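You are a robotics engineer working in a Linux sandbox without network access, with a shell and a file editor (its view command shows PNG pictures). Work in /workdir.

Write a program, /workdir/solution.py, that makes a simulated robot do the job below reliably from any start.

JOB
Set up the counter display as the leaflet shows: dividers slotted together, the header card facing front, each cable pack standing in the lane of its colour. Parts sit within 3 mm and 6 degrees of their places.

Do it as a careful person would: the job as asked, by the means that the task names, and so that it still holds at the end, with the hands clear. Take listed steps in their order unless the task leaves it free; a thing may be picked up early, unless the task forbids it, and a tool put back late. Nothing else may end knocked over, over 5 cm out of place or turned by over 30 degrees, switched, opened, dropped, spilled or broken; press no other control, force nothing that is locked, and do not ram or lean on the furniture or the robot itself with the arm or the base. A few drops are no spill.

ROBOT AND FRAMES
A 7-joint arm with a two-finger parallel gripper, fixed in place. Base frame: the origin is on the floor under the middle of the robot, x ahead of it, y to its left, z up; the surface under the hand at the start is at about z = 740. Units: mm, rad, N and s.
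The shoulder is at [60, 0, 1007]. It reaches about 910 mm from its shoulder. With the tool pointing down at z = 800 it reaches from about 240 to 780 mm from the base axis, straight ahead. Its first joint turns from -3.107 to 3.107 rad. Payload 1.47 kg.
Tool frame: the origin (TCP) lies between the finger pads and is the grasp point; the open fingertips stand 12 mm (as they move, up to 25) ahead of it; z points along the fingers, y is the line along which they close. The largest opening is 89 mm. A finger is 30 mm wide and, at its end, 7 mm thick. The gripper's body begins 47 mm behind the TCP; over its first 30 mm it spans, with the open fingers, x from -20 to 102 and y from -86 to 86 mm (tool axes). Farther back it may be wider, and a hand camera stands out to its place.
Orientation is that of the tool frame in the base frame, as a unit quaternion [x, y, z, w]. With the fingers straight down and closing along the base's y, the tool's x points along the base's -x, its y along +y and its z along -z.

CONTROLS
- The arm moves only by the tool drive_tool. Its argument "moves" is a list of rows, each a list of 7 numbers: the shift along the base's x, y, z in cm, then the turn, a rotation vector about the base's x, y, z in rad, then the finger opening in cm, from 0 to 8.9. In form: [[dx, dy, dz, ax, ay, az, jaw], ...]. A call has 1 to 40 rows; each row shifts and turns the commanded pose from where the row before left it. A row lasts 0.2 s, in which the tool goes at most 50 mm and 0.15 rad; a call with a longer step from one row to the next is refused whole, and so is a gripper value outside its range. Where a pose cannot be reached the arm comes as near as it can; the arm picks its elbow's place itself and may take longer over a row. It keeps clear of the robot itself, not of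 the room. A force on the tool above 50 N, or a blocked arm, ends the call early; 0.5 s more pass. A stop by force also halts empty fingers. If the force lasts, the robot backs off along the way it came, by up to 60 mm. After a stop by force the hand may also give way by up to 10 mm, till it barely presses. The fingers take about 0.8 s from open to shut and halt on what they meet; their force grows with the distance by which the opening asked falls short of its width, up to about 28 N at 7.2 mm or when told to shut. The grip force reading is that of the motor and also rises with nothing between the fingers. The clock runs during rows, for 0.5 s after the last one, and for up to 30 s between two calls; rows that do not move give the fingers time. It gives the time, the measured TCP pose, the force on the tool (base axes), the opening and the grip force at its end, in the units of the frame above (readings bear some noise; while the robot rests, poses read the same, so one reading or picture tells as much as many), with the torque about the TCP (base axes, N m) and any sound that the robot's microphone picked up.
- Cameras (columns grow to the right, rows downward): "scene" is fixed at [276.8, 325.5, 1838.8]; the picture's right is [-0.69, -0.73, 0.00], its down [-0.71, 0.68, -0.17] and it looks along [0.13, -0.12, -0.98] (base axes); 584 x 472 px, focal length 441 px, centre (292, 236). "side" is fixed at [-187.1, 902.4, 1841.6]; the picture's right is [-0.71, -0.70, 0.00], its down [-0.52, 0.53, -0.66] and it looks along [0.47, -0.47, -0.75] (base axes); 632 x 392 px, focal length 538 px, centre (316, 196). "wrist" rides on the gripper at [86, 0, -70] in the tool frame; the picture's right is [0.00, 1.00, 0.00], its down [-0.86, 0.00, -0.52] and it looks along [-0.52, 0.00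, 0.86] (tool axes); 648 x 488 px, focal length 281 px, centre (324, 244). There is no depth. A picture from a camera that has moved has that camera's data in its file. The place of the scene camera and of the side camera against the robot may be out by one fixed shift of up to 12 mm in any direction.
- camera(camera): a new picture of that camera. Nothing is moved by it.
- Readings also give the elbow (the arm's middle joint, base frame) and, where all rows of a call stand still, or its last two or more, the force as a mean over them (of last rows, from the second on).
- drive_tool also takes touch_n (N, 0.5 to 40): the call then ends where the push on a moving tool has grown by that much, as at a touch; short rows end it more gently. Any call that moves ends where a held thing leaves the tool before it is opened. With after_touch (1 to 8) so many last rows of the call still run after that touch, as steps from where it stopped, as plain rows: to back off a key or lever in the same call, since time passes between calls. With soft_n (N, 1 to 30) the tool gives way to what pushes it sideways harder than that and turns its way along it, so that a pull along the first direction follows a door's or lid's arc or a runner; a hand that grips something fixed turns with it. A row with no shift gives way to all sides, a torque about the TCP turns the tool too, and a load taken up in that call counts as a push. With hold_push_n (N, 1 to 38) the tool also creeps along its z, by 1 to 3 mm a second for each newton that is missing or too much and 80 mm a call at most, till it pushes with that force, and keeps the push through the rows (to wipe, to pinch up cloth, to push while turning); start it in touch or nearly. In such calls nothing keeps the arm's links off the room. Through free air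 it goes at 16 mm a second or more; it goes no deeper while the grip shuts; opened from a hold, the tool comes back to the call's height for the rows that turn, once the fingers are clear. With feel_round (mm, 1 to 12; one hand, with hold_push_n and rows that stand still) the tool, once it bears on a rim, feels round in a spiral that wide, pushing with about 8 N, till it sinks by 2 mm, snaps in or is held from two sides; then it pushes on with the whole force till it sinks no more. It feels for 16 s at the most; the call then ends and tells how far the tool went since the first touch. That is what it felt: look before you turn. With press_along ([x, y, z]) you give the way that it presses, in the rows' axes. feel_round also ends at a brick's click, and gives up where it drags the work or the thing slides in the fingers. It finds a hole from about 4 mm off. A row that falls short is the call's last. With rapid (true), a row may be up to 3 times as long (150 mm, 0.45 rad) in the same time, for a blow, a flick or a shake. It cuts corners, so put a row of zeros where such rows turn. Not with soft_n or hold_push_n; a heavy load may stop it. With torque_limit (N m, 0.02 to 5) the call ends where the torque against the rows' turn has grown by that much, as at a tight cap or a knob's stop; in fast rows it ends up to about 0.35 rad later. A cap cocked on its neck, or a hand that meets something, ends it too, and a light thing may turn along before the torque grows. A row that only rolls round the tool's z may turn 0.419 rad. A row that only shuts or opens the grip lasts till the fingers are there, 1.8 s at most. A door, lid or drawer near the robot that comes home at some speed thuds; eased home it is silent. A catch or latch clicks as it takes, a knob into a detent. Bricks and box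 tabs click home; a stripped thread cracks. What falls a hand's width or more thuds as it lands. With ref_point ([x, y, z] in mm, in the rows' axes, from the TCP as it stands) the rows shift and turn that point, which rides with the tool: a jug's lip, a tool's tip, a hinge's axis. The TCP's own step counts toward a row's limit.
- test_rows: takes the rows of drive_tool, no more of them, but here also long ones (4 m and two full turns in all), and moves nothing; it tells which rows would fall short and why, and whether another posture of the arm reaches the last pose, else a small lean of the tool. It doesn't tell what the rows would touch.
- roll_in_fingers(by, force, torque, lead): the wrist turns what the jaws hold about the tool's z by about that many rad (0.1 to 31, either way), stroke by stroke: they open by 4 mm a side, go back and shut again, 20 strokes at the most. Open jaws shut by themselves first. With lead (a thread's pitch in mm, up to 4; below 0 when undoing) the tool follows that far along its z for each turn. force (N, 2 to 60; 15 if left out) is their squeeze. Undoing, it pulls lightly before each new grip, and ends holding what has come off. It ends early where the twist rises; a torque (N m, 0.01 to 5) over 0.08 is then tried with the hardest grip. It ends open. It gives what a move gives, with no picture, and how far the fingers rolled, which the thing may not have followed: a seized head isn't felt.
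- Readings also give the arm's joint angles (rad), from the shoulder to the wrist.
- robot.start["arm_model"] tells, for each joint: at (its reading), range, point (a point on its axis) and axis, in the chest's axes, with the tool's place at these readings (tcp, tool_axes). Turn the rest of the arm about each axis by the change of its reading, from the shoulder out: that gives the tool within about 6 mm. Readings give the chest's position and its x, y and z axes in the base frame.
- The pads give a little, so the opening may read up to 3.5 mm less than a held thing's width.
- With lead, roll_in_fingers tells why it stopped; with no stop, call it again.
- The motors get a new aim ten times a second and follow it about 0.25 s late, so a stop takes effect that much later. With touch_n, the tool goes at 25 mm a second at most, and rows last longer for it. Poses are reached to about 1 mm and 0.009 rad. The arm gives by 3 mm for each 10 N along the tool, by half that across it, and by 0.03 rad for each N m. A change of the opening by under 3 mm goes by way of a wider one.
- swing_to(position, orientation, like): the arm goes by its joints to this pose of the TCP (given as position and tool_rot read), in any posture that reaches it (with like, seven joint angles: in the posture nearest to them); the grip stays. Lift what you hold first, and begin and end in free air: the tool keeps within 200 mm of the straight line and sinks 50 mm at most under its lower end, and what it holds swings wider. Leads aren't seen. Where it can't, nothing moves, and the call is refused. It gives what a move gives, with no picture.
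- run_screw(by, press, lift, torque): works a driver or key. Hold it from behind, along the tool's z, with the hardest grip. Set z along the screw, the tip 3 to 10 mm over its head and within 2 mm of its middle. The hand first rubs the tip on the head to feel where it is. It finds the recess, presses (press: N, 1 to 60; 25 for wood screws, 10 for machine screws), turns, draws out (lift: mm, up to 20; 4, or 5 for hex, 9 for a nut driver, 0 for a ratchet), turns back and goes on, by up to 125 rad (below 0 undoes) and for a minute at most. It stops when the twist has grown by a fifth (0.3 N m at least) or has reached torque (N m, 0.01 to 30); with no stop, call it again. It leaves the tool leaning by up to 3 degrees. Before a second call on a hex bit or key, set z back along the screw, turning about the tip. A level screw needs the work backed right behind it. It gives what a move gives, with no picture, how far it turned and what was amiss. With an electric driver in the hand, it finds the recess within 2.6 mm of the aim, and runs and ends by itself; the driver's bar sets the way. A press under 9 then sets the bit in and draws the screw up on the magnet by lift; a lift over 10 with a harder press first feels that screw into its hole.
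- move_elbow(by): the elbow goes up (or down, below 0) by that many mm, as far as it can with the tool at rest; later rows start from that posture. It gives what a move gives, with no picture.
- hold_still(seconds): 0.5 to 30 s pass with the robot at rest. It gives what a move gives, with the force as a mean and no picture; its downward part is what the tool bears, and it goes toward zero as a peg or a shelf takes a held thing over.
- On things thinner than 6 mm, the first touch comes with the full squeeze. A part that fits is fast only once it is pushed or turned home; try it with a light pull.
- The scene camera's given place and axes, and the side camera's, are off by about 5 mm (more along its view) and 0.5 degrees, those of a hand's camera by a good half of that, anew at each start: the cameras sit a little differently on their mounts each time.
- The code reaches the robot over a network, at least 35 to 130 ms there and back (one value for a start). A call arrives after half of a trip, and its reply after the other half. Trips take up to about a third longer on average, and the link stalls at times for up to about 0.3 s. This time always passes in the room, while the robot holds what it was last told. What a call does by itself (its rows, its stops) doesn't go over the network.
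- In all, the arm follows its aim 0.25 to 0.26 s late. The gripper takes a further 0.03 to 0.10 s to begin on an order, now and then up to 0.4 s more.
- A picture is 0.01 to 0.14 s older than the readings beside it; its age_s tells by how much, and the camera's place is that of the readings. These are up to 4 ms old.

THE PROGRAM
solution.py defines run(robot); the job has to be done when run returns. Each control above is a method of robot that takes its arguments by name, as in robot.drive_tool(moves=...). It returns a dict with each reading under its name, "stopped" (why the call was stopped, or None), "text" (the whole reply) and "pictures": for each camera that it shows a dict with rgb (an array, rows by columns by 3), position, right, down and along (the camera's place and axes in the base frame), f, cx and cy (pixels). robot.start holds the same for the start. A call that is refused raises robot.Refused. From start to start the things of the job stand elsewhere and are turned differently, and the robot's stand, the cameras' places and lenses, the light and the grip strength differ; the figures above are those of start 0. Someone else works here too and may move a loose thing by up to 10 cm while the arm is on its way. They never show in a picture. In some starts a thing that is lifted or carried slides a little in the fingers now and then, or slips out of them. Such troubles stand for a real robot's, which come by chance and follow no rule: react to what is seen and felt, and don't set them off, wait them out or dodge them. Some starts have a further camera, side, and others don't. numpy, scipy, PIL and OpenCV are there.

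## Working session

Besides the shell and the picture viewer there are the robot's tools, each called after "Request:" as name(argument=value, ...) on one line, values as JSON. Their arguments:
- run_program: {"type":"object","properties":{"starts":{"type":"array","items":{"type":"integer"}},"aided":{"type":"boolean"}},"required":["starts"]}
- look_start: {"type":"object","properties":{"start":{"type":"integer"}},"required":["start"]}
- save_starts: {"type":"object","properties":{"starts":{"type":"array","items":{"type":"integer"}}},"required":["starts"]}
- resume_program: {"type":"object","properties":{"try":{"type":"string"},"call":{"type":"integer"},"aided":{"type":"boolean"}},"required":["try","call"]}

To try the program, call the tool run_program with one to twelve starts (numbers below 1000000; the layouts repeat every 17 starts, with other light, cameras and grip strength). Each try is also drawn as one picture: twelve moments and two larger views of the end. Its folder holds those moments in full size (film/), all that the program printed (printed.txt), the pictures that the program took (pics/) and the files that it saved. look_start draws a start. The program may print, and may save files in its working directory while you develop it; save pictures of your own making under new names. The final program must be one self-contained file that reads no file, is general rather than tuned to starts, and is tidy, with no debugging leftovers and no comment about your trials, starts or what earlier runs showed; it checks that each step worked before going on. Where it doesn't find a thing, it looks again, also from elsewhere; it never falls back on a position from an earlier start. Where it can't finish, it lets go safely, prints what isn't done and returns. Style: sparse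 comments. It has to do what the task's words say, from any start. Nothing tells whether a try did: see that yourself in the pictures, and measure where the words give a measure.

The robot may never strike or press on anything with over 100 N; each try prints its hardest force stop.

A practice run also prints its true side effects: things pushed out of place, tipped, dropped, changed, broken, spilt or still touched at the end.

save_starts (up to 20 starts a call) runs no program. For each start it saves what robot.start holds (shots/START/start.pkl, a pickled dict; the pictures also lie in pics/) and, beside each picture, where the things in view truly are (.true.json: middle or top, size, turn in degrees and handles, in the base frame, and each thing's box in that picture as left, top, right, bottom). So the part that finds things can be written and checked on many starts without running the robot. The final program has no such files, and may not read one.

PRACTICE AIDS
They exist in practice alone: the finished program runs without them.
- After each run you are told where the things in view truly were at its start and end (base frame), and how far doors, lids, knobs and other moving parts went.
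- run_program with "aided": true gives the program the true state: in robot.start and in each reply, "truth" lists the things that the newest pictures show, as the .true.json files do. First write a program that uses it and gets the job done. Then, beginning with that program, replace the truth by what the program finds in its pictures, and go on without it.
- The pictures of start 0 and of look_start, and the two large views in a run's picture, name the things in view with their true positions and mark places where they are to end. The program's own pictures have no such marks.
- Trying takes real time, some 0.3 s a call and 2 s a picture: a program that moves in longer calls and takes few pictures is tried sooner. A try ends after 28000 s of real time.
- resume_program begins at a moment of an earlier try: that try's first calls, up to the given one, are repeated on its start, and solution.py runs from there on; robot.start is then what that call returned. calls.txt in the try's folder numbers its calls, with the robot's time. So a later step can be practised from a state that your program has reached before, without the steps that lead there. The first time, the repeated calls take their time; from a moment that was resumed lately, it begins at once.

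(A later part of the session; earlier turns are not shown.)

```bash
cd /workdir && wc -l dev/p*.py && cat build.sh
```

```text
  129 dev/p1_base.py
  151 dev/p2_things.py
  470 dev/p3_sight.py
  203 dev/p4_arm.py
  290 dev/p5_plan.py
  435 dev/p6_job.py
   16 dev/packs.py
   35 dev/packs2.py
   26 dev/packs3.py
   19 dev/packs4.py
   15 dev/packs5.py
   27 dev/packs6.py
 1816 total
#!/bin/sh
# build.sh [d [drops-dict]]
cd /workdir; cat dev/p[1-9]_*.py > solution.py
[ -n "$1" ] && cat dev/z_debug.py >> solution.py
[ -n "$2" ] && echo "OPT.update($2)" >> solution.py
python -c "import ast;ast.parse(open('solution.py').read())"; wc -l solution.py
```

```bash
cd /workdir && cat dev/p1_base.py dev/p2_things.py
```

```text
"""Sets up the counter display: dividers, header card, back row of packs, front row."""
import itertools
from contextlib import suppress
from dataclasses import dataclass, replace
from functools import cache

import cv2
import numpy as np
from scipy.ndimage import map_coordinates
from scipy.optimize import least_squares, linear_sum_assignment
from scipy.spatial.transform import Rotation

rad = np.radians
TABLE = 740.0
SHOULDER = np.array([60.0, 0.0, 1007.0])
UP = np.array([0.0, 0.0, 1.0])


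class Trouble(Exception):
    """A step did not go as planned."""


class Slip(Trouble):
    """A part has left the fingers."""


# Geometry: poses are 4 x 4 matrices, in mm.

def frame(at=(0, 0, 0), turn=(0, 0, 0)):
    T = np.eye(4)
    T[:3, :3] = cv2.Rodrigues(np.array(turn, float))[0]
    T[:3, 3] = at
    return T


def upright(x, y, z, yaw=0.0):
    return frame((x, y, z), (0, 0, yaw))


HALF_TURN = upright(0, 0, 0, np.pi)


def inv(T):
    out = np.eye(4)
    out[:3, :3] = T[:3, :3].T
    out[:3, 3] = -T[:3, 3] @ T[:3, :3]
    return out


def apply(T, points):
    return np.asarray(points, float) @ T[:3, :3].T + T[:3, 3]


def shifted(T, by):
    return frame(by) @ T


def turn_of(T):
    return Rotation.from_matrix(T[:3, :3]).as_rotvec()


def twist(T):
    return np.concatenate([T[:3, 3], turn_of(T)])


def between(a, b, share):
    return shifted(a, share * (b[:3, 3] - a[:3, 3])) @ frame(turn=share * turn_of(inv(a) @ b))


def wrap(angle, period=2 * np.pi):
    return (angle + period / 2) % period - period / 2


def azimuth(p):
    return np.arctan2(p[1] - SHOULDER[1], p[0] - SHOULDER[0])


def radius(p):
    return np.hypot(p[0] - SHOULDER[0], p[1] - SHOULDER[1])


def polar(r, angle, z):
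    return np.array([SHOULDER[0] + r * np.cos(angle), SHOULDER[1] + r * np.sin(angle), z])


def hand(at, heading, tilt=0.0):
    """Tool pose: camera side toward `heading`, fingers swung that way by `tilt`."""
    return upright(*at, heading) @ frame(turn=(0, -tilt, 0)) @ frame(turn=(np.pi, 0, 0))


def heading_of(T):
    return np.arctan2(T[0, 1], -T[1, 1])


def corners(box):
    return np.array(list(itertools.product(*np.transpose(box))))


def edge_points(boxes, spacing):
    """Points along all edges of some boxes, with the edges' directions."""
    points, ways = [], []
    for box in boxes:
        for axis in range(3):
            length = box[1][axis] - box[0][axis]
            count = max(1, round(length / spacing))
            steps = np.outer((np.arange(count) + 0.5) * length / count, np.eye(3)[axis])
            for corner in corners(box):
                if corner[axis] == box[0][axis] and length > 1:
                    points.append(corner + steps)
                    ways.append(np.tile(np.eye(3)[axis], (count, 1)))
    return np.vstack(points), np.vstack(ways)


def first_hit(boxes, pose, origin, rays):
    """How far along each ray the boxes begin (inf for a miss)."""
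    origin = apply(inv(pose), origin)
    rays = (rays @ pose[:3, :3])[..., None, :] + 1e-12
    a, b = (boxes[:, 0] - origin) / rays, (boxes[:, 1] - origin) / rays
    enter, leave = np.minimum(a, b).max(-1), np.maximum(a, b).min(-1)
    return np.where((enter <= leave) & (leave > 0), enter, np.inf).min(-1)


def gap(boxes, pose, points):
    """Least distance from some points to the boxes; below zero inside them."""
    local = apply(inv(pose), points)[:, None]
    out = np.maximum(boxes[:, 0] - local, local - boxes[:, 1])
    return (np.linalg.norm(np.maximum(out, 0), axis=-1) + np.minimum(out.max(-1), 0)).min()


# The things: x runs along each, -y is its front, the origin is the middle of its foot.

def block(x, y, z):
    return np.transpose([v if np.iterable(v) else (-v, v) for v in (x, y, z)])


def grid(*axes):
    return np.array(list(itertools.product(*axes)), float)


@dataclass(eq=False)
class Kind:
    """A shape made of boxes.

    Upright, its outline is used above `clear_above`; with a printed `face`, that alone is used.
    `marks` tell its top from its foot: a set of points off its paint, then two sets on it.
    """
    name: str
    boxes: np.ndarray
    size: tuple
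    foot: float
    face: np.ndarray = None
    clear_above: float = -1.0
    marks: np.ndarray = None

    def __post_init__(self):
        self.boxes = np.array(self.boxes, float)
        self.skin = self.boxes if self.face is None else self.face[None]
        self.points, self.ways = edge_points(self.skin, 3.0)
        self.hull = np.vstack([edge_points(self.boxes, 6.0)[0], *map(corners, self.boxes)])
        self.pivot = frame((0, 0, self.size[2] / 2))

    def lowest(self, pose):
        return apply(pose, self.hull)[:, 2].min()

    def turned(self, pose, *turn):
        return pose @ self.pivot @ frame(turn=turn) @ inv(self.pivot)

    def levelled(self, pose, height):
        """The nearest pose with a face down, at some height above the table."""
        axis, middle = pose[:3, np.abs(pose[2, :3]).argmax()], (pose @ self.pivot)[:3, 3]
        turn = np.cross(axis * np.sign(axis[2]), UP)
        level = frame(middle, turn / np.sinc(np.arcsin(np.linalg.norm(turn)) / np.pi)) @ frame(-middle) @ pose
        return shifted(level, (TABLE + height - self.lowest(level)) * UP)


def divider(name, length, slots):
    return Kind(name, [block(length / 2, 1.5, (0, 52))], (length, 3, 52), 4,
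                clear_above=10, marks=slots + grid((0, -5, 5), [0], [0])[:, None])


STAND = Kind("stand", [block(123.5, 49.9, (0, 4)), block(123.5, (-50, -47), (0, 45.2)),
                       block((-123.5, -120.5), (-50, 49.85), (0, 45.2)), block((120.5, 123.5), (-50, 49.85), (0, 45.2)),
                       block(123.5, (39, 42), (0, 45.2)), block(123.5, (47, 49.85), (0, 56.4))],
             (247, 100, 45), 0, clear_above=30)
LONG = divider("long divider", 239, grid((-60, 0, 60), [0], range(30, 51, 2)))
SHORT = divider("short divider", 83, grid([0], [0], range(2, 23)))
CARD = Kind("header card", [block(119.5, 1.5, (0, 175))], (239, 3, 175), 4,
            face=block(118.8, (-1.5, -1.4), (0, 175)),
            marks=grid(range(-110, 111, 10), [-1.5], (135, 150)) + grid([0], [0], (0, -110, -120))[:, None])
CARD_BACK = Kind("back of the card", CARD.boxes, CARD.size, 4, clear_above=60)
LABEL = Kind("label", [block(25.6, 0.05, (13.3, 37.2))], (51, 0, 37), 0, face=block(25.6, 0.05, (13.3, 37.2)))
PACK = Kind("cable pack", [block(24, 15, (0, 78)), block(20, 1.2, (78, 101.5))], (48, 30, 102), 0)
HOLDER = Kind("holder", [block(110, 15, (-4, 36))], (220, 30, 40), 4)
RACK = Kind("rack", [block(110, 66, (-4, 20))], (220, 132, 24), 4)
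LEAFLET = Kind("leaflet", [block(210, (z / 2 - 97, 97), (z, z + 38)) for z in range(0, 265, 38)], (420, 194, 265), 0)
PARTS = (LONG, SHORT, CARD, PACK)
COLOURS = ("red", "yellow", "blue", "orange")
FLOOR, FRONT, MIDLINE, CARD_SLOT = 4.0, -50.4, -4.0, 44.3
CROSSINGS, LANES, ROWS = (0, -60, 60), (-90, -30, 30, 90), (18.0, -26.0)
GROOVES = {RACK: (-50, 0, 50), HOLDER: (0,), STAND: (CARD_SLOT,)}


def stands(pose):
    return pose[2, 2] > np.cos(rad(4))


@dataclass(eq=False)
class Thing:
    """`barred` holds the widths of the grips that have failed on it as it lies."""
    kind: Kind
    paint: str
    pose: np.ndarray
    riders: tuple = ()
    doubted: bool = False
    handled: int = 0
    barred: tuple = ()

    def move(self, pose):
        for rider in self.riders:
            rider.pose = pose @ inv(self.pose) @ rider.pose
        self.pose = pose

    def doubt(self):
        """A poor fit from close by is passed only after a look from all round."""
        if not self.doubted:
            self.doubted = True
            raise Trouble(f"the {self} is not where it was")

    @property
    def middle(self):
        return (self.pose @ self.kind.pivot)[:3, 3]

    @property
    def hull(self):
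        return apply(self.pose, self.kind.hull)

    @property
    def standing(self):
        return stands(self.pose)

    @property
    def front(self):
        """The heading that its front faces."""
        return np.arctan2(-self.pose[1, 1], -self.pose[0, 1])

    @property
    def lying(self):
        return abs(self.pose[2, 2]) < 0.5 if self.kind is PACK else abs(self.pose[2, 1]) > 0.8

    def gap(self, points):
        return gap(self.kind.boxes, self.pose, points)

    def __str__(self):
        return f"{self.paint} {self.kind.name}" if self.kind is PACK else self.kind.name


OPEN = 88.9


def tip_ahead(opening):
    """How far the fingertips stand ahead of the TCP."""
    return np.sqrt(55.0 ** 2 - (opening / 2 - 9.0) ** 2) - 30.0


def finger_boxes(opening):
    h, tip = opening / 2, tip_ahead(opening)
    right = np.array([block(15, (h, h + 7), (tip - 36, tip)), block(9, (h, h + 13), (tip - 40, tip - 9)),
                      block(13, (h + 3, h + 20), (tip - 54, tip - 38)),
                      block(13, (0.7 * h + 5, h + 32), (tip - 64, tip - 50)),
                      block(13, (0.4 * h + 5, h + 48), (-75, tip - 62))])
    return np.vstack([right, np.sort(right * (1, -1, 1), axis=1)])


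def hand_boxes(opening):
    """The fingers, and the hand's body with some room to spare."""
    body = [block((-24, 48), 54, (-150, -44)), block((-56, 0), 44, (-124, -73)),
            block((40, 109), 29, (-104, -49)), block(48, 48, (-250, -150))]
    return np.vstack([finger_boxes(opening), body])
```

```bash
cd /workdir && cat dev/p4_arm.py dev/p5_plan.py
```

```text
# Motion: the empty hand swings by the joints at a safe height; parts are carried low, in short hops.

CRUISE = 1075.0


def stretch(T):
    """Shoulder-to-wrist distance that a tool pose needs; the arm has 648 mm."""
    r = apply(T, (0, 0, -247)) - SHOULDER
    along = r @ T[:3, 2]
    return np.hypot(along, np.linalg.norm(r - along * T[:3, 2]) - 76)


def outward(T):
    angle = azimuth(T[:3, 3])
    return np.array([np.cos(angle), np.sin(angle), 0])


def cramp(T):
    """How far the wrist is inside the circle where the elbow swings out behind the robot."""
    return max(290 - radius(apply(T, (0, 0, -247))), 0)


def within_reach(T):
    while stretch(T) > 625 and radius(T[:3, 3]) > 300:
        T = shifted(T, -5 * outward(T))
    return shifted(T, cramp(T) * outward(T))


def way_up(T, height=CRUISE):
    """Poses from T to a height: straight up as far as the arm easily goes, then aslant."""
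    while T[2, 3] < min(height, CRUISE - min(2 * cramp(T), 90)) and stretch(shifted(T, 5 * UP)) < 643:
        T = shifted(T, 5 * UP)
    return [T, within_reach(shifted(T, max(height - T[2, 3], 0) * UP))]


def way_out(T, pose):
    """The shift that takes the hand off a part: mainly upward if that stands, else straight back."""
    way = UP - T[2, 1] * T[:3, 1] - max(1 + 2.4 * T[2, 2], 0) * T[:3, 2]
    return 45 * way / np.linalg.norm(way) if stands(pose) else -65 * T[:3, 2]


class Chain:
    """The arm's kinematics, to choose postures with the elbow up and the joints off their ends."""

    def __init__(self, start, tool):
        model, chest = start["arm_model"], np.eye(4)
        chest[:3] = np.transpose([*start["chest axes"], start["chest position"]])
        self.tool, self.at, self.range = tool, np.array(model["at"]), np.transpose(model["range"])
        self.points, self.axes = apply(chest, model["point"]), np.array(model["axis"]) @ chest[:3, :3].T

    def links(self, joints):
        moves = [frame(point, axis * angle) @ frame(-point)
                 for point, axis, angle in zip(self.points, self.axes, joints - self.at)]
        return list(itertools.accumulate(moves, np.matmul))

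    def forward(self, joints):
        return self.links(joints)[-1] @ self.tool

    def posture(self, goal):
        def errors(q):
            strain = np.maximum(np.abs(q - self.range.mean(0)) - np.ptp(self.range, axis=0) / 2 + 0.4, 0)
            return np.concatenate([twist(inv(goal) @ self.forward(q)) * (1, 1, 1, 300, 300, 300),
                                   (q[2], 0.3 * q[4]), 6 * strain])
        angle = azimuth(apply(goal, (0, 0, -200)))
        guess = (angle, 0.1, 0, 1.7, 0, 1.3, np.clip(wrap(angle - heading_of(goal)), -2.8, 2.8))
        return least_squares(errors, guess, ftol=1e-4, max_nfev=60).x

    def forearm(self, joints):
        links = self.links(joints)
        return np.linspace(*(apply(links[k], self.points[k]) for k in (3, 5)), 8)

    def strain(self, goal, things):
        """A cost for a twisted arm on the way down to a pose; inf if it cannot get there or would hit something."""
        low, high = (self.posture(pose) for pose in (goal, way_up(goal)[1]))
        forearm = self.forearm(low)
        if (np.abs(twist(inv(goal) @ self.forward(low)) * (1, 1, 1, 300, 300, 300)).max() > 3
                or (np.abs(low - self.range.mean(0)) > np.ptp(self.range, axis=0) / 2 - 0.12).any()
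                or min(forearm[:, 2].min() - TABLE, *(thing.gap(forearm) for thing in things)) < 62):
            return np.inf
        return 10 * max(abs(low[2]) - 0.5, abs(high[2]) - 0.5, 0) + 6 * max(np.abs(high - low).max() - 1.2, 0)


class Arm:
    """`pose` is where the tool is, `aim` where it was last sent."""

    def __init__(self, robot):
        self.robot = robot
        self.take(robot.start)
        self.chain = Chain(robot.start, self.pose)
        self.aim, self.jaw = self.pose, OPEN

    def take(self, reply):
        self.pose = frame(reply["position"], Rotation.from_quat(reply["tool_rot"]).as_rotvec())
        self.force, self.torque = np.array(reply["contact_force"]), np.array(reply["wrist_torque"])
        self.opening, self.joints = reply["grip_width"], np.array(reply["joint angles"])
        self.stopped = reply["stopped"]
        if self.stopped and "left the tool" in self.stopped:
            self.aim = self.pose
            raise Slip("the part slipped out")
        return not self.stopped

    def line(self, *goals, step=25.0, **options):
        """Straight moves through some poses; tells whether they ran to their end."""
        poses = [self.aim]
        for goal in goals:
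            start, move = poses[-1], twist(inv(poses[-1]) @ goal)
            count = int(np.ceil(max(np.linalg.norm(move[:3]) / step, np.linalg.norm(move[3:]) / 0.1) - 1e-6))
            poses += [between(start, goal, (k + 1) / count) for k in range(count)]
        rows = [[*map(float, (b - a)[:3, 3] / 10), *map(float, turn_of(b @ inv(a))), self.jaw / 10]
                for a, b in zip(poses, poses[1:])]
        self.aim = poses[-1]
        for first in range(0, len(rows), 40):
            if not self.take(self.robot.drive_tool(moves=rows[first:first + 40], **options)):
                self.aim = self.pose
                return False
        if np.linalg.norm((self.pose - self.aim)[:3, 3]) > 14:
            self.aim = self.pose
            return False
        return True

    def glide(self, *goals, **options):
        """Straight moves through free air; where the joints run out high up, it swings the rest."""
        if not self.line(*goals, **options):
            if self.stopped or min(self.pose[2, 3], goals[-1][2, 3]) < TABLE + 200:
                raise Trouble(f"the arm did not get there ({self.stopped or 'out of reach'})")
            self.swing(self.hops(goals[-1], 0.3))

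    def hops(self, goal, stride, settle=None):
        """Poses with postures along the joints' way to a goal; `settle` sets the height of those between."""
        def not_lower(T):
            return shifted(T, max(min(goal[2, 3], self.pose[2, 3]) - T[2, 3], 0) * UP)

        end = self.chain.posture(goal)
        count = int(np.abs((end - self.joints) * (1, 1, 0.7, 1, 0.5, 1, 0.22)).max() // stride) + 1
        passed = np.linspace(self.joints, end, count + 1)[1:-1]
        return [((settle or not_lower)(self.chain.forward(joints)), joints) for joints in passed] + [(goal, end)]

    def swing(self, hops):
        for pose, joints in hops:
            try:
                went = self.take(self.robot.swing_to(
                    position=pose[:3, 3].tolist(), orientation=Rotation.from_matrix(pose[:3, :3]).as_quat().tolist(),
                    like=np.clip(joints, *self.chain.range).tolist()))
            except self.robot.Refused:
                went = self.line(pose)
            self.aim = pose if went else self.pose
            if not went:
                raise Trouble(f"the arm did not get there ({self.stopped or 'out of reach'})")

    def rise(self):
        if self.aim[2, 3] < CRUISE - 6:
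            self.glide(*way_up(self.aim))

    def go(self, goal, step=16.0, **options):
        """To any pose, by way of the safe height."""
        self.rise()
        above, gate = way_up(goal)
        self.swing(self.hops(gate, 1.3))
        self.glide(above, goal, step=step, **options)

    def nudge(self, goal, gain, **options):
        """Moves by what the readings lack to a goal: fully in height, by a share otherwise."""
        turned = frame(turn=gain * turn_of(goal @ inv(self.pose))) @ self.aim
        turned[:3, 3] = self.aim[:3, 3] + (goal - self.pose)[:3, 3] * (gain, gain, 1)
        return self.line(turned, **options)

    def trim(self, goal, points, within):
        """Nudges the tool till these points of it are where they would be at the goal."""
        for _ in range(5):
            if np.abs(apply(self.pose, points) - apply(goal, points))[:, :2].max() < within:
                break
            if not self.nudge(goal, 0.8, step=3, touch_n=4):
                break

    def feel_down(self, goal, stride, force, torque):
        """Comes straight down to a pose in short moves; tells whether nothing bore on the tool."""
        rest = self.force, self.torque
        for height in np.arange((self.pose - goal)[2, 3] - stride, -stride, -stride):
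            went = self.nudge(shifted(goal, max(height, 0) * UP), 0.5, step=1.5, touch_n=12 if stride < 4 else force)
            if not went or (self.force - rest[0])[2] > force or np.linalg.norm(self.torque - rest[1]) > torque:
                return False
        return True

    def feel_round(self):
        """Bears lightly on a rim and feels round for the opening in it."""
        still = [[0, 0, 0, 0, 0, 0, self.jaw / 10]] * 2
        self.take(self.robot.drive_tool(moves=still, hold_push_n=5, feel_round=4, press_along=[0, 0, -1]))
        self.aim = self.pose

    def press_along(self, shift):
        """Moves level while it bears down lightly."""
        self.line(shifted(self.aim, shift), step=5, hold_push_n=6, press_along=[0, 0, -1])
        self.aim = self.pose

    def grip(self, opening):
        self.jaw = float(opening)
        self.take(self.robot.drive_tool(moves=[[0, 0, 0, 0, 0, 0, self.jaw / 10]]))

    def holding(self):
        self.grip(self.jaw)
        return self.opening > self.jaw + 1.5


# Planning: which part to take, how to hold it and which way round to set it down.

@dataclass(eq=False)
class Place:
    """Where a part is to go: in the frame of a base or, with none, on the table. Those of the leaflet have a name."""
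    kind: Kind
    paint: str
    base: Thing
    seat: np.ndarray
    name: str = ""
    turns: tuple = (0.0, np.pi)
    cost: float = 0.0
    part: Thing = None

    def pose(self, turn=0.0):
        return (self.base.pose @ self.seat if self.base else self.seat) @ upright(0, 0, 0, turn)

    def holds(self, part):
        """Whether a part sits here within the job's limits, with a margin."""
        errors = [twist(inv(self.pose(turn) @ self.kind.pivot) @ part.pose @ self.kind.pivot) for turn in self.turns]
        margin = 0.97 if part.handled > 2 else 0.8 if self.kind is PACK else 0.86
        return self.takes(part) and any(max(np.linalg.norm(e[:3]) / 3, np.linalg.norm(e[3:]) / rad(6)) < margin
                                        for e in errors)

    def takes(self, part):
        return (part.kind, part.paint) == (self.kind, self.paint)


@dataclass(eq=False)
class Grip:
    """A way to hold a part: the tool's pose in its frame, its width there and the openings to come and leave with."""
    tool: np.ndarray
    width: float
    jaws: tuple
    cost: float
    by_edges: bool = False


@dataclass(eq=False)
class Plan:
    place: Place
    part: Thing
    grip: Grip
    turn: float = 0.0
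    early: float = 0.0

    @property
    def final(self):
        return bool(self.place.name)

    @property
    def pick(self):
        return self.part.pose @ self.grip.tool

    @property
    def goal(self):
        return self.place.pose(self.turn)

    @property
    def drop(self):
        return shifted(self.goal @ self.grip.tool, self.early * UP)

    @property
    def stations(self):
        """Where the hand is low down after the pick: all along a drag, else only at the end."""
        return [between(self.drop, self.pick, share) for share in np.arange(0, 1, 1 if self.grip.width else 0.125)]

    @property
    def way_in(self):
        return way_out(self.pick, self.part.pose)


def plate_grip(kind, tilt):
    """Tool pose on a plate's top edge, with the pads' hold above its middle so that it hangs level."""
    depth = {LONG: 23, SHORT: 19, CARD: 30}[kind]
    T = hand((0, 0, 0), 0, tilt)
    if kind is not CARD:
        depth = min(depth * np.cos(tilt) ** 0.5, 28 - 15 * abs(np.sin(tilt)))
    touching = apply(T, grid(range(-14, 15, 2), [0], range(-35, 0, 2)))
    off = touching[touching[:, 2] < depth, 0].mean()
    return shifted(T, (-off, 0, kind.size[2] - depth)) @ frame((0, 0, -tip_ahead(3)))


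def both_ways(grips):
    return grips + [replace(grip, tool=HALF_TURN @ grip.tool) for grip in grips]


def top_grips(kind):
    """Grips from above, with which a part goes into the stand: a pack by its tab, a plate by its faces."""
    if kind is PACK:
        return both_ways([
            Grip(hand((0, 0, max(level, 82 + 15 * abs(np.sin(tilt)))), -np.pi / 2, tilt) @ frame((0, 0, -tip_ahead(40))),
                 40, (jaw, 46), 12 * abs(tilt - rad(-11)) + cost)
            for tilt in rad([-11, 0, -20, 12, 24]) for level, jaw, cost in ((0, 52, 0), (0, 46, 2), (95, 46, 8))])
    best = rad(20 if kind is LONG else 10)
    return both_ways([Grip(plate_grip(kind, tilt), 3, (16, 10), 10 * abs(tilt - best))
                      for tilt in rad(np.arange(10, 66, 5))])


def any_grips(kind):
    """Grips from all sides, to move a part that has fallen or stands badly."""
    if kind is PACK:
        return [Grip(hand((0, 0, height), heading, tilt) @ frame((0, 0, depth - tip_ahead(width))),
                     width, (width + room, width + 10), (10 - depth) / 3 + (14 - room) / 3 + abs(height - 50) / 8)
                for heading, width in zip(rad([0, 90, 180, 270]), (30, 48, 30, 48))
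                for tilt in rad(range(-165, 181, 15))
                for height, depth, room in grid((50, 70, 28, 8), (10, 2, -5), (14, 7))]
    length, _, height = kind.size
    grips = []
    for quarter, (along, across) in enumerate([(length, height), (height, length)] * 2):
        edge = kind.pivot @ frame(turn=(0, quarter * np.pi / 2, 0)) @ frame((0, 0, across / 2 - height))
        grips += [Grip(edge @ shifted(plate_grip(kind, tilt), (off, 0, 0)), 3, (16, 10), abs(off) / 15 + 2 * abs(tilt))
                  for tilt in rad(range(-60, 61, 15)) for off in np.linspace(-1, 1, 5) * (along / 2 - 14)]
    if kind is not CARD:
        grips += [Grip(frame((off, 0, height / 2), (np.pi / 2, 0, 0)) @ upright(0, 0, 1.5 - tip_ahead(height), roll),
                       height, (height + 7, height + 8), 3 + abs(off) / 15, True)
                  for roll in (0, np.pi) for off in np.linspace(-1, 1, 9) * (length / 2 - 12)]
    if kind is SHORT:
        grips += [Grip(hand((0, 0, level), np.pi / 2, tilt) @ frame((0, 0, depth - tip_ahead(length))),
                       length, (OPEN, OPEN), 5 - depth / 10)
                  for level, tilt, depth in grid((16, 38), rad(range(-165, 181, 15)), (10, 4))]
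    return both_ways(grips)


def presses(part):
    """The shut fingertips on the middle of a lying part, to drag it."""
    grips = []
    for heading, tilt in grid(rad(range(0, 360, 45)), rad([0, 20, 40])):
        tool = hand(part.middle + 60 * UP, heading, tilt) @ frame((0, 0, -tip_ahead(0)))
        fall = min(first_hit(part.kind.boxes, part.pose, tip, -UP)
                   for tip in apply(tool, grid((-15, 0, 15), (-7, 7), [tip_ahead(0)])))
        if fall < np.inf:
            grips.append(Grip(inv(part.pose) @ shifted(tool, -fall * UP), 0, (0, 0), 5 * tilt))
    return grips


def release_height(place, grip):
    """A short divider is let go early, before the fingers meet the long one."""
    if place.kind is not SHORT or not place.name:
        return 0.0
    points = apply(grip.tool, edge_points(finger_boxes(3)[:1], 1.0)[0])
    return max(SHORT.size[2] + 2 - points[np.abs(points[:, 0]) < 3.5, 2].min(initial=np.inf), 0)


def awkwardness(tool, way):
    """A cost for poses near the end of the arm's reach or leaning away from it; inf if beyond."""
    reach = max(stretch(shifted(tool, shift)) for shift in (0, way, 60 * UP))
    if reach > 641 or tool[2, 2] > 0.1 or np.linalg.norm(apply(tool, (0, 0, -247)) - SHOULDER) < 225:
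        return np.inf
    lean = max(-tool[:3, 2] @ outward(tool), 0)
    roll = abs(wrap(azimuth(tool[:3, 3]) - heading_of(tool)))
    return max(reach - 615, 0) / 12 + cramp(tool) / 15 + 6 * lean + 0.3 * roll + 4 * max(tool[2, 2] + 0.7, 0)


def crowding(tool, way, opening, things):
    """A cost for small gaps between the hand and its surroundings on its way from a pose; inf if it hits."""
    boxes = hand_boxes(opening)
    outer = apply(tool, np.vstack([*map(corners, boxes)]))
    rooms = [outer[:, 2].min() - TABLE]
    steps = [way * share for share in (0, 0.25, 0.55)] + [way + up * UP for up in (0, 25, 60, 100, 150)]
    for thing in things:
        if rooms[-1] < -1:
            break
        local = apply(inv(tool), np.vstack([thing.hull - step for step in steps]))
        local = local[(np.abs(local[:, :2]) < 125).all(1) & (local[:, 2] < 45)]
        if len(local):
            rooms.append(min(gap(boxes, np.eye(4), local), thing.gap(outer)))
    return np.inf if min(rooms) < -1 else 0.15 * (np.maximum(8 - np.array(rooms), 0) ** 2).sum()


def choose(places, parts, grips, things, chain, failed, suits=lambda part, place, turn: True):
    """The best way to bring one of the parts to one of the places, or None; it shuns tool poses that failed."""
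    def unease(tool, pose):
        errors = [twist(inv(pose) @ tool) / (12, 12, 12, 0.3, 0.3, 0.3) for pose in failed]
        failures = sum(np.exp(-error @ error) for error in errors)
        return awkwardness(tool, way_out(tool, pose)) + (6 * failures if failures < 1.3 else np.inf)

    picks = []
    for part, grip in itertools.product(parts, grips):
        tool = part.pose @ grip.tool
        cost = grip.cost + unease(tool, part.pose)
        if cost < np.inf and grip.width not in part.barred:
            picks.append((cost + crowding(tool, way_out(tool, part.pose), grip.jaws[0], things), part, grip))
    best, least = None, np.inf
    for first, part, grip in sorted(picks, key=lambda pick: pick[0]):
        if first >= least:
            break
        others, strain = [thing for thing in things if thing is not part], None
        plans = [Plan(place, part, grip, turn, release_height(place, grip))
                 for place in places if place.takes(part) and first + place.cost < least for turn in place.turns]
        costs = [first + plan.place.cost + unease(plan.drop, plan.goal) for plan in plans]
        for cost, plan in sorted(zip(costs, plans), key=lambda option: option[0]):
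            if cost + (strain or 0) < least:
                after = others + [replace(part, pose=plan.goal)]
                cost += max(crowding(tool, way_out(tool, plan.goal), grip.jaws[1], after) for tool in plan.stations)
            if cost + (strain or 0) < least:
                strain = chain.strain(plan.pick, things) if strain is None else strain
                cost += strain + chain.strain(plan.drop, others)
                if cost < least and suits(part, plan.place, plan.turn):
                    best, least = plan, cost
    return best


def perches(part, things, table):
    """Lists of places to set a part down for a new grip, each nearer to upright than the next; last, to drag it to."""
    kind, others = part.kind, [thing for thing in things if thing is not part and thing.kind is not LABEL]

    def laid(*turn):
        T = frame(turn=turn) @ inv(kind.pivot)
        return shifted(T, -kind.lowest(T) * UP)

    def free(base, seats, **options):
        places = [Place(kind, part.paint, base, seat, **options) for seat in seats]
        for place in places:
            pose = place.pose()
            room = min(thing.gap(apply(pose, kind.hull)) for thing in others if thing is not base)
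            distances = np.linalg.norm(pose[:3, 3] - part.middle) + radius(pose[:3, 3])
            place.cost = np.inf if room < 4 else 30 / room + distances / 100 + 3 * bool(base and base.kind is STAND)
        return [place for place in places if place.cost < np.inf]

    def on_table(attitudes, yaws):
        spots, size = [], max(kind.size) / 2
        for spot in sorted(table_points(table, 8, size + 25), key=lambda spot: np.linalg.norm(spot - part.middle)):
            if (330 < radius(spot) < 660 and len(spots) < 16
                    and all(np.linalg.norm(spot - other) > 70 for other in spots)
                    and min(thing.gap(spot[None]) for thing in others) > size + 10):
                spots.append(spot)
        return free(None, [upright(*spot, azimuth(spot) + yaw) @ T for spot in spots for yaw in yaws for T in attitudes])

    def in_grooves(attitudes):
        places = []
        for base, T in itertools.product([thing for thing in others if thing.kind in GROOVES], attitudes):
            end = max(base.kind.size[0] / 2 - 8 - apply(T, kind.hull)[:, 0].max(), 0)
            places += free(base, [shifted(T, (x, y, FLOOR - base.kind.foot))
                                  for x, y in grid(np.unique(np.linspace(-end, end, 5)), GROOVES[base.kind])])
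        return places

    def along_table():
        inland, seats = table_points(table, 4, 50), []
        least = min(min(thing.gap(part.hull) for thing in others), 4) - 1
        for angle in rad(range(0, 360, 20)):
            for length in range(10, 250, 10):
                shift = length * np.array([np.cos(angle), np.sin(angle), 0])
                if min(thing.gap(part.hull + shift) for thing in others) < least:
                    break
                if length % 60 == 0 and np.linalg.norm((inland - part.middle - shift)[:, :2], axis=1).min() < 10:
                    seats.append(kind.levelled(shifted(part.pose, shift), 0))
        return free(None, seats, turns=(0.0,))

    flat, on_side = upright(0, 0, 0, -np.pi / 2) @ laid(np.pi / 2, 0, 0), laid(0, -np.pi / 2, 0)
    if kind is PACK:
        lists = [on_table([np.eye(4)], rad(range(0, 180, 30))), on_table([flat, on_side], rad([-45, 0, 45]))]
    else:
        lists = [in_grooves([np.eye(4)]), in_grooves([on_side, HALF_TURN @ on_side]),
                 on_table([flat] * (kind is not CARD), rad([-45, 0, 45, 90]))]
    return lists + [along_table() if part.lying else []]


def detour(part, homes, things, table, chain, failed):
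    """A plan that takes a part to a perch; if possible, to one from which it can go on to a better one or home."""
    *lists, drags = perches(part, things, table)
    grips = any_grips(part.kind)
    ladder = [(homes, top_grips(part.kind)), *((places, grips) for places in lists), (drags, presses(part))]

    @cache
    def leads_on(part, place, turn):
        moved = replace(part, pose=place.pose(turn), barred=())
        after = [moved if thing is part else thing for thing in things]
        better = itertools.takewhile(lambda rung: place not in rung[0], ladder)
        return any(choose(places, [moved], grips, after, chain, failed) for places, grips in better)

    for test in ([leads_on], []):
        for places, grips in ladder[1:]:
            if places and (plan := choose(places, [part], grips, things, chain, failed, *test)):
                return plan
    return None


def steps(stand, lanes):
    """The leaflet's steps, each a list of places."""
    def place(name, kind, paint, x, y, yaw=0.0, **options):
        return Place(kind, paint, stand, upright(x, y, FLOOR, yaw), name, **options)

    return [[place("long divider", LONG, "white", 0, MIDLINE)],
            [place(f"short divider at {x} mm", SHORT, "white", x, MIDLINE, np.pi / 2) for x in CROSSINGS],
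            [place("header card", CARD, "green", 0, CARD_SLOT, turns=(0.0,))],
            *([place(f"{colour} pack, {row} row", PACK, colour, x, y) for x, colour in zip(LANES, lanes)]
              for row, y in zip(("back", "front"), ROWS))]
```

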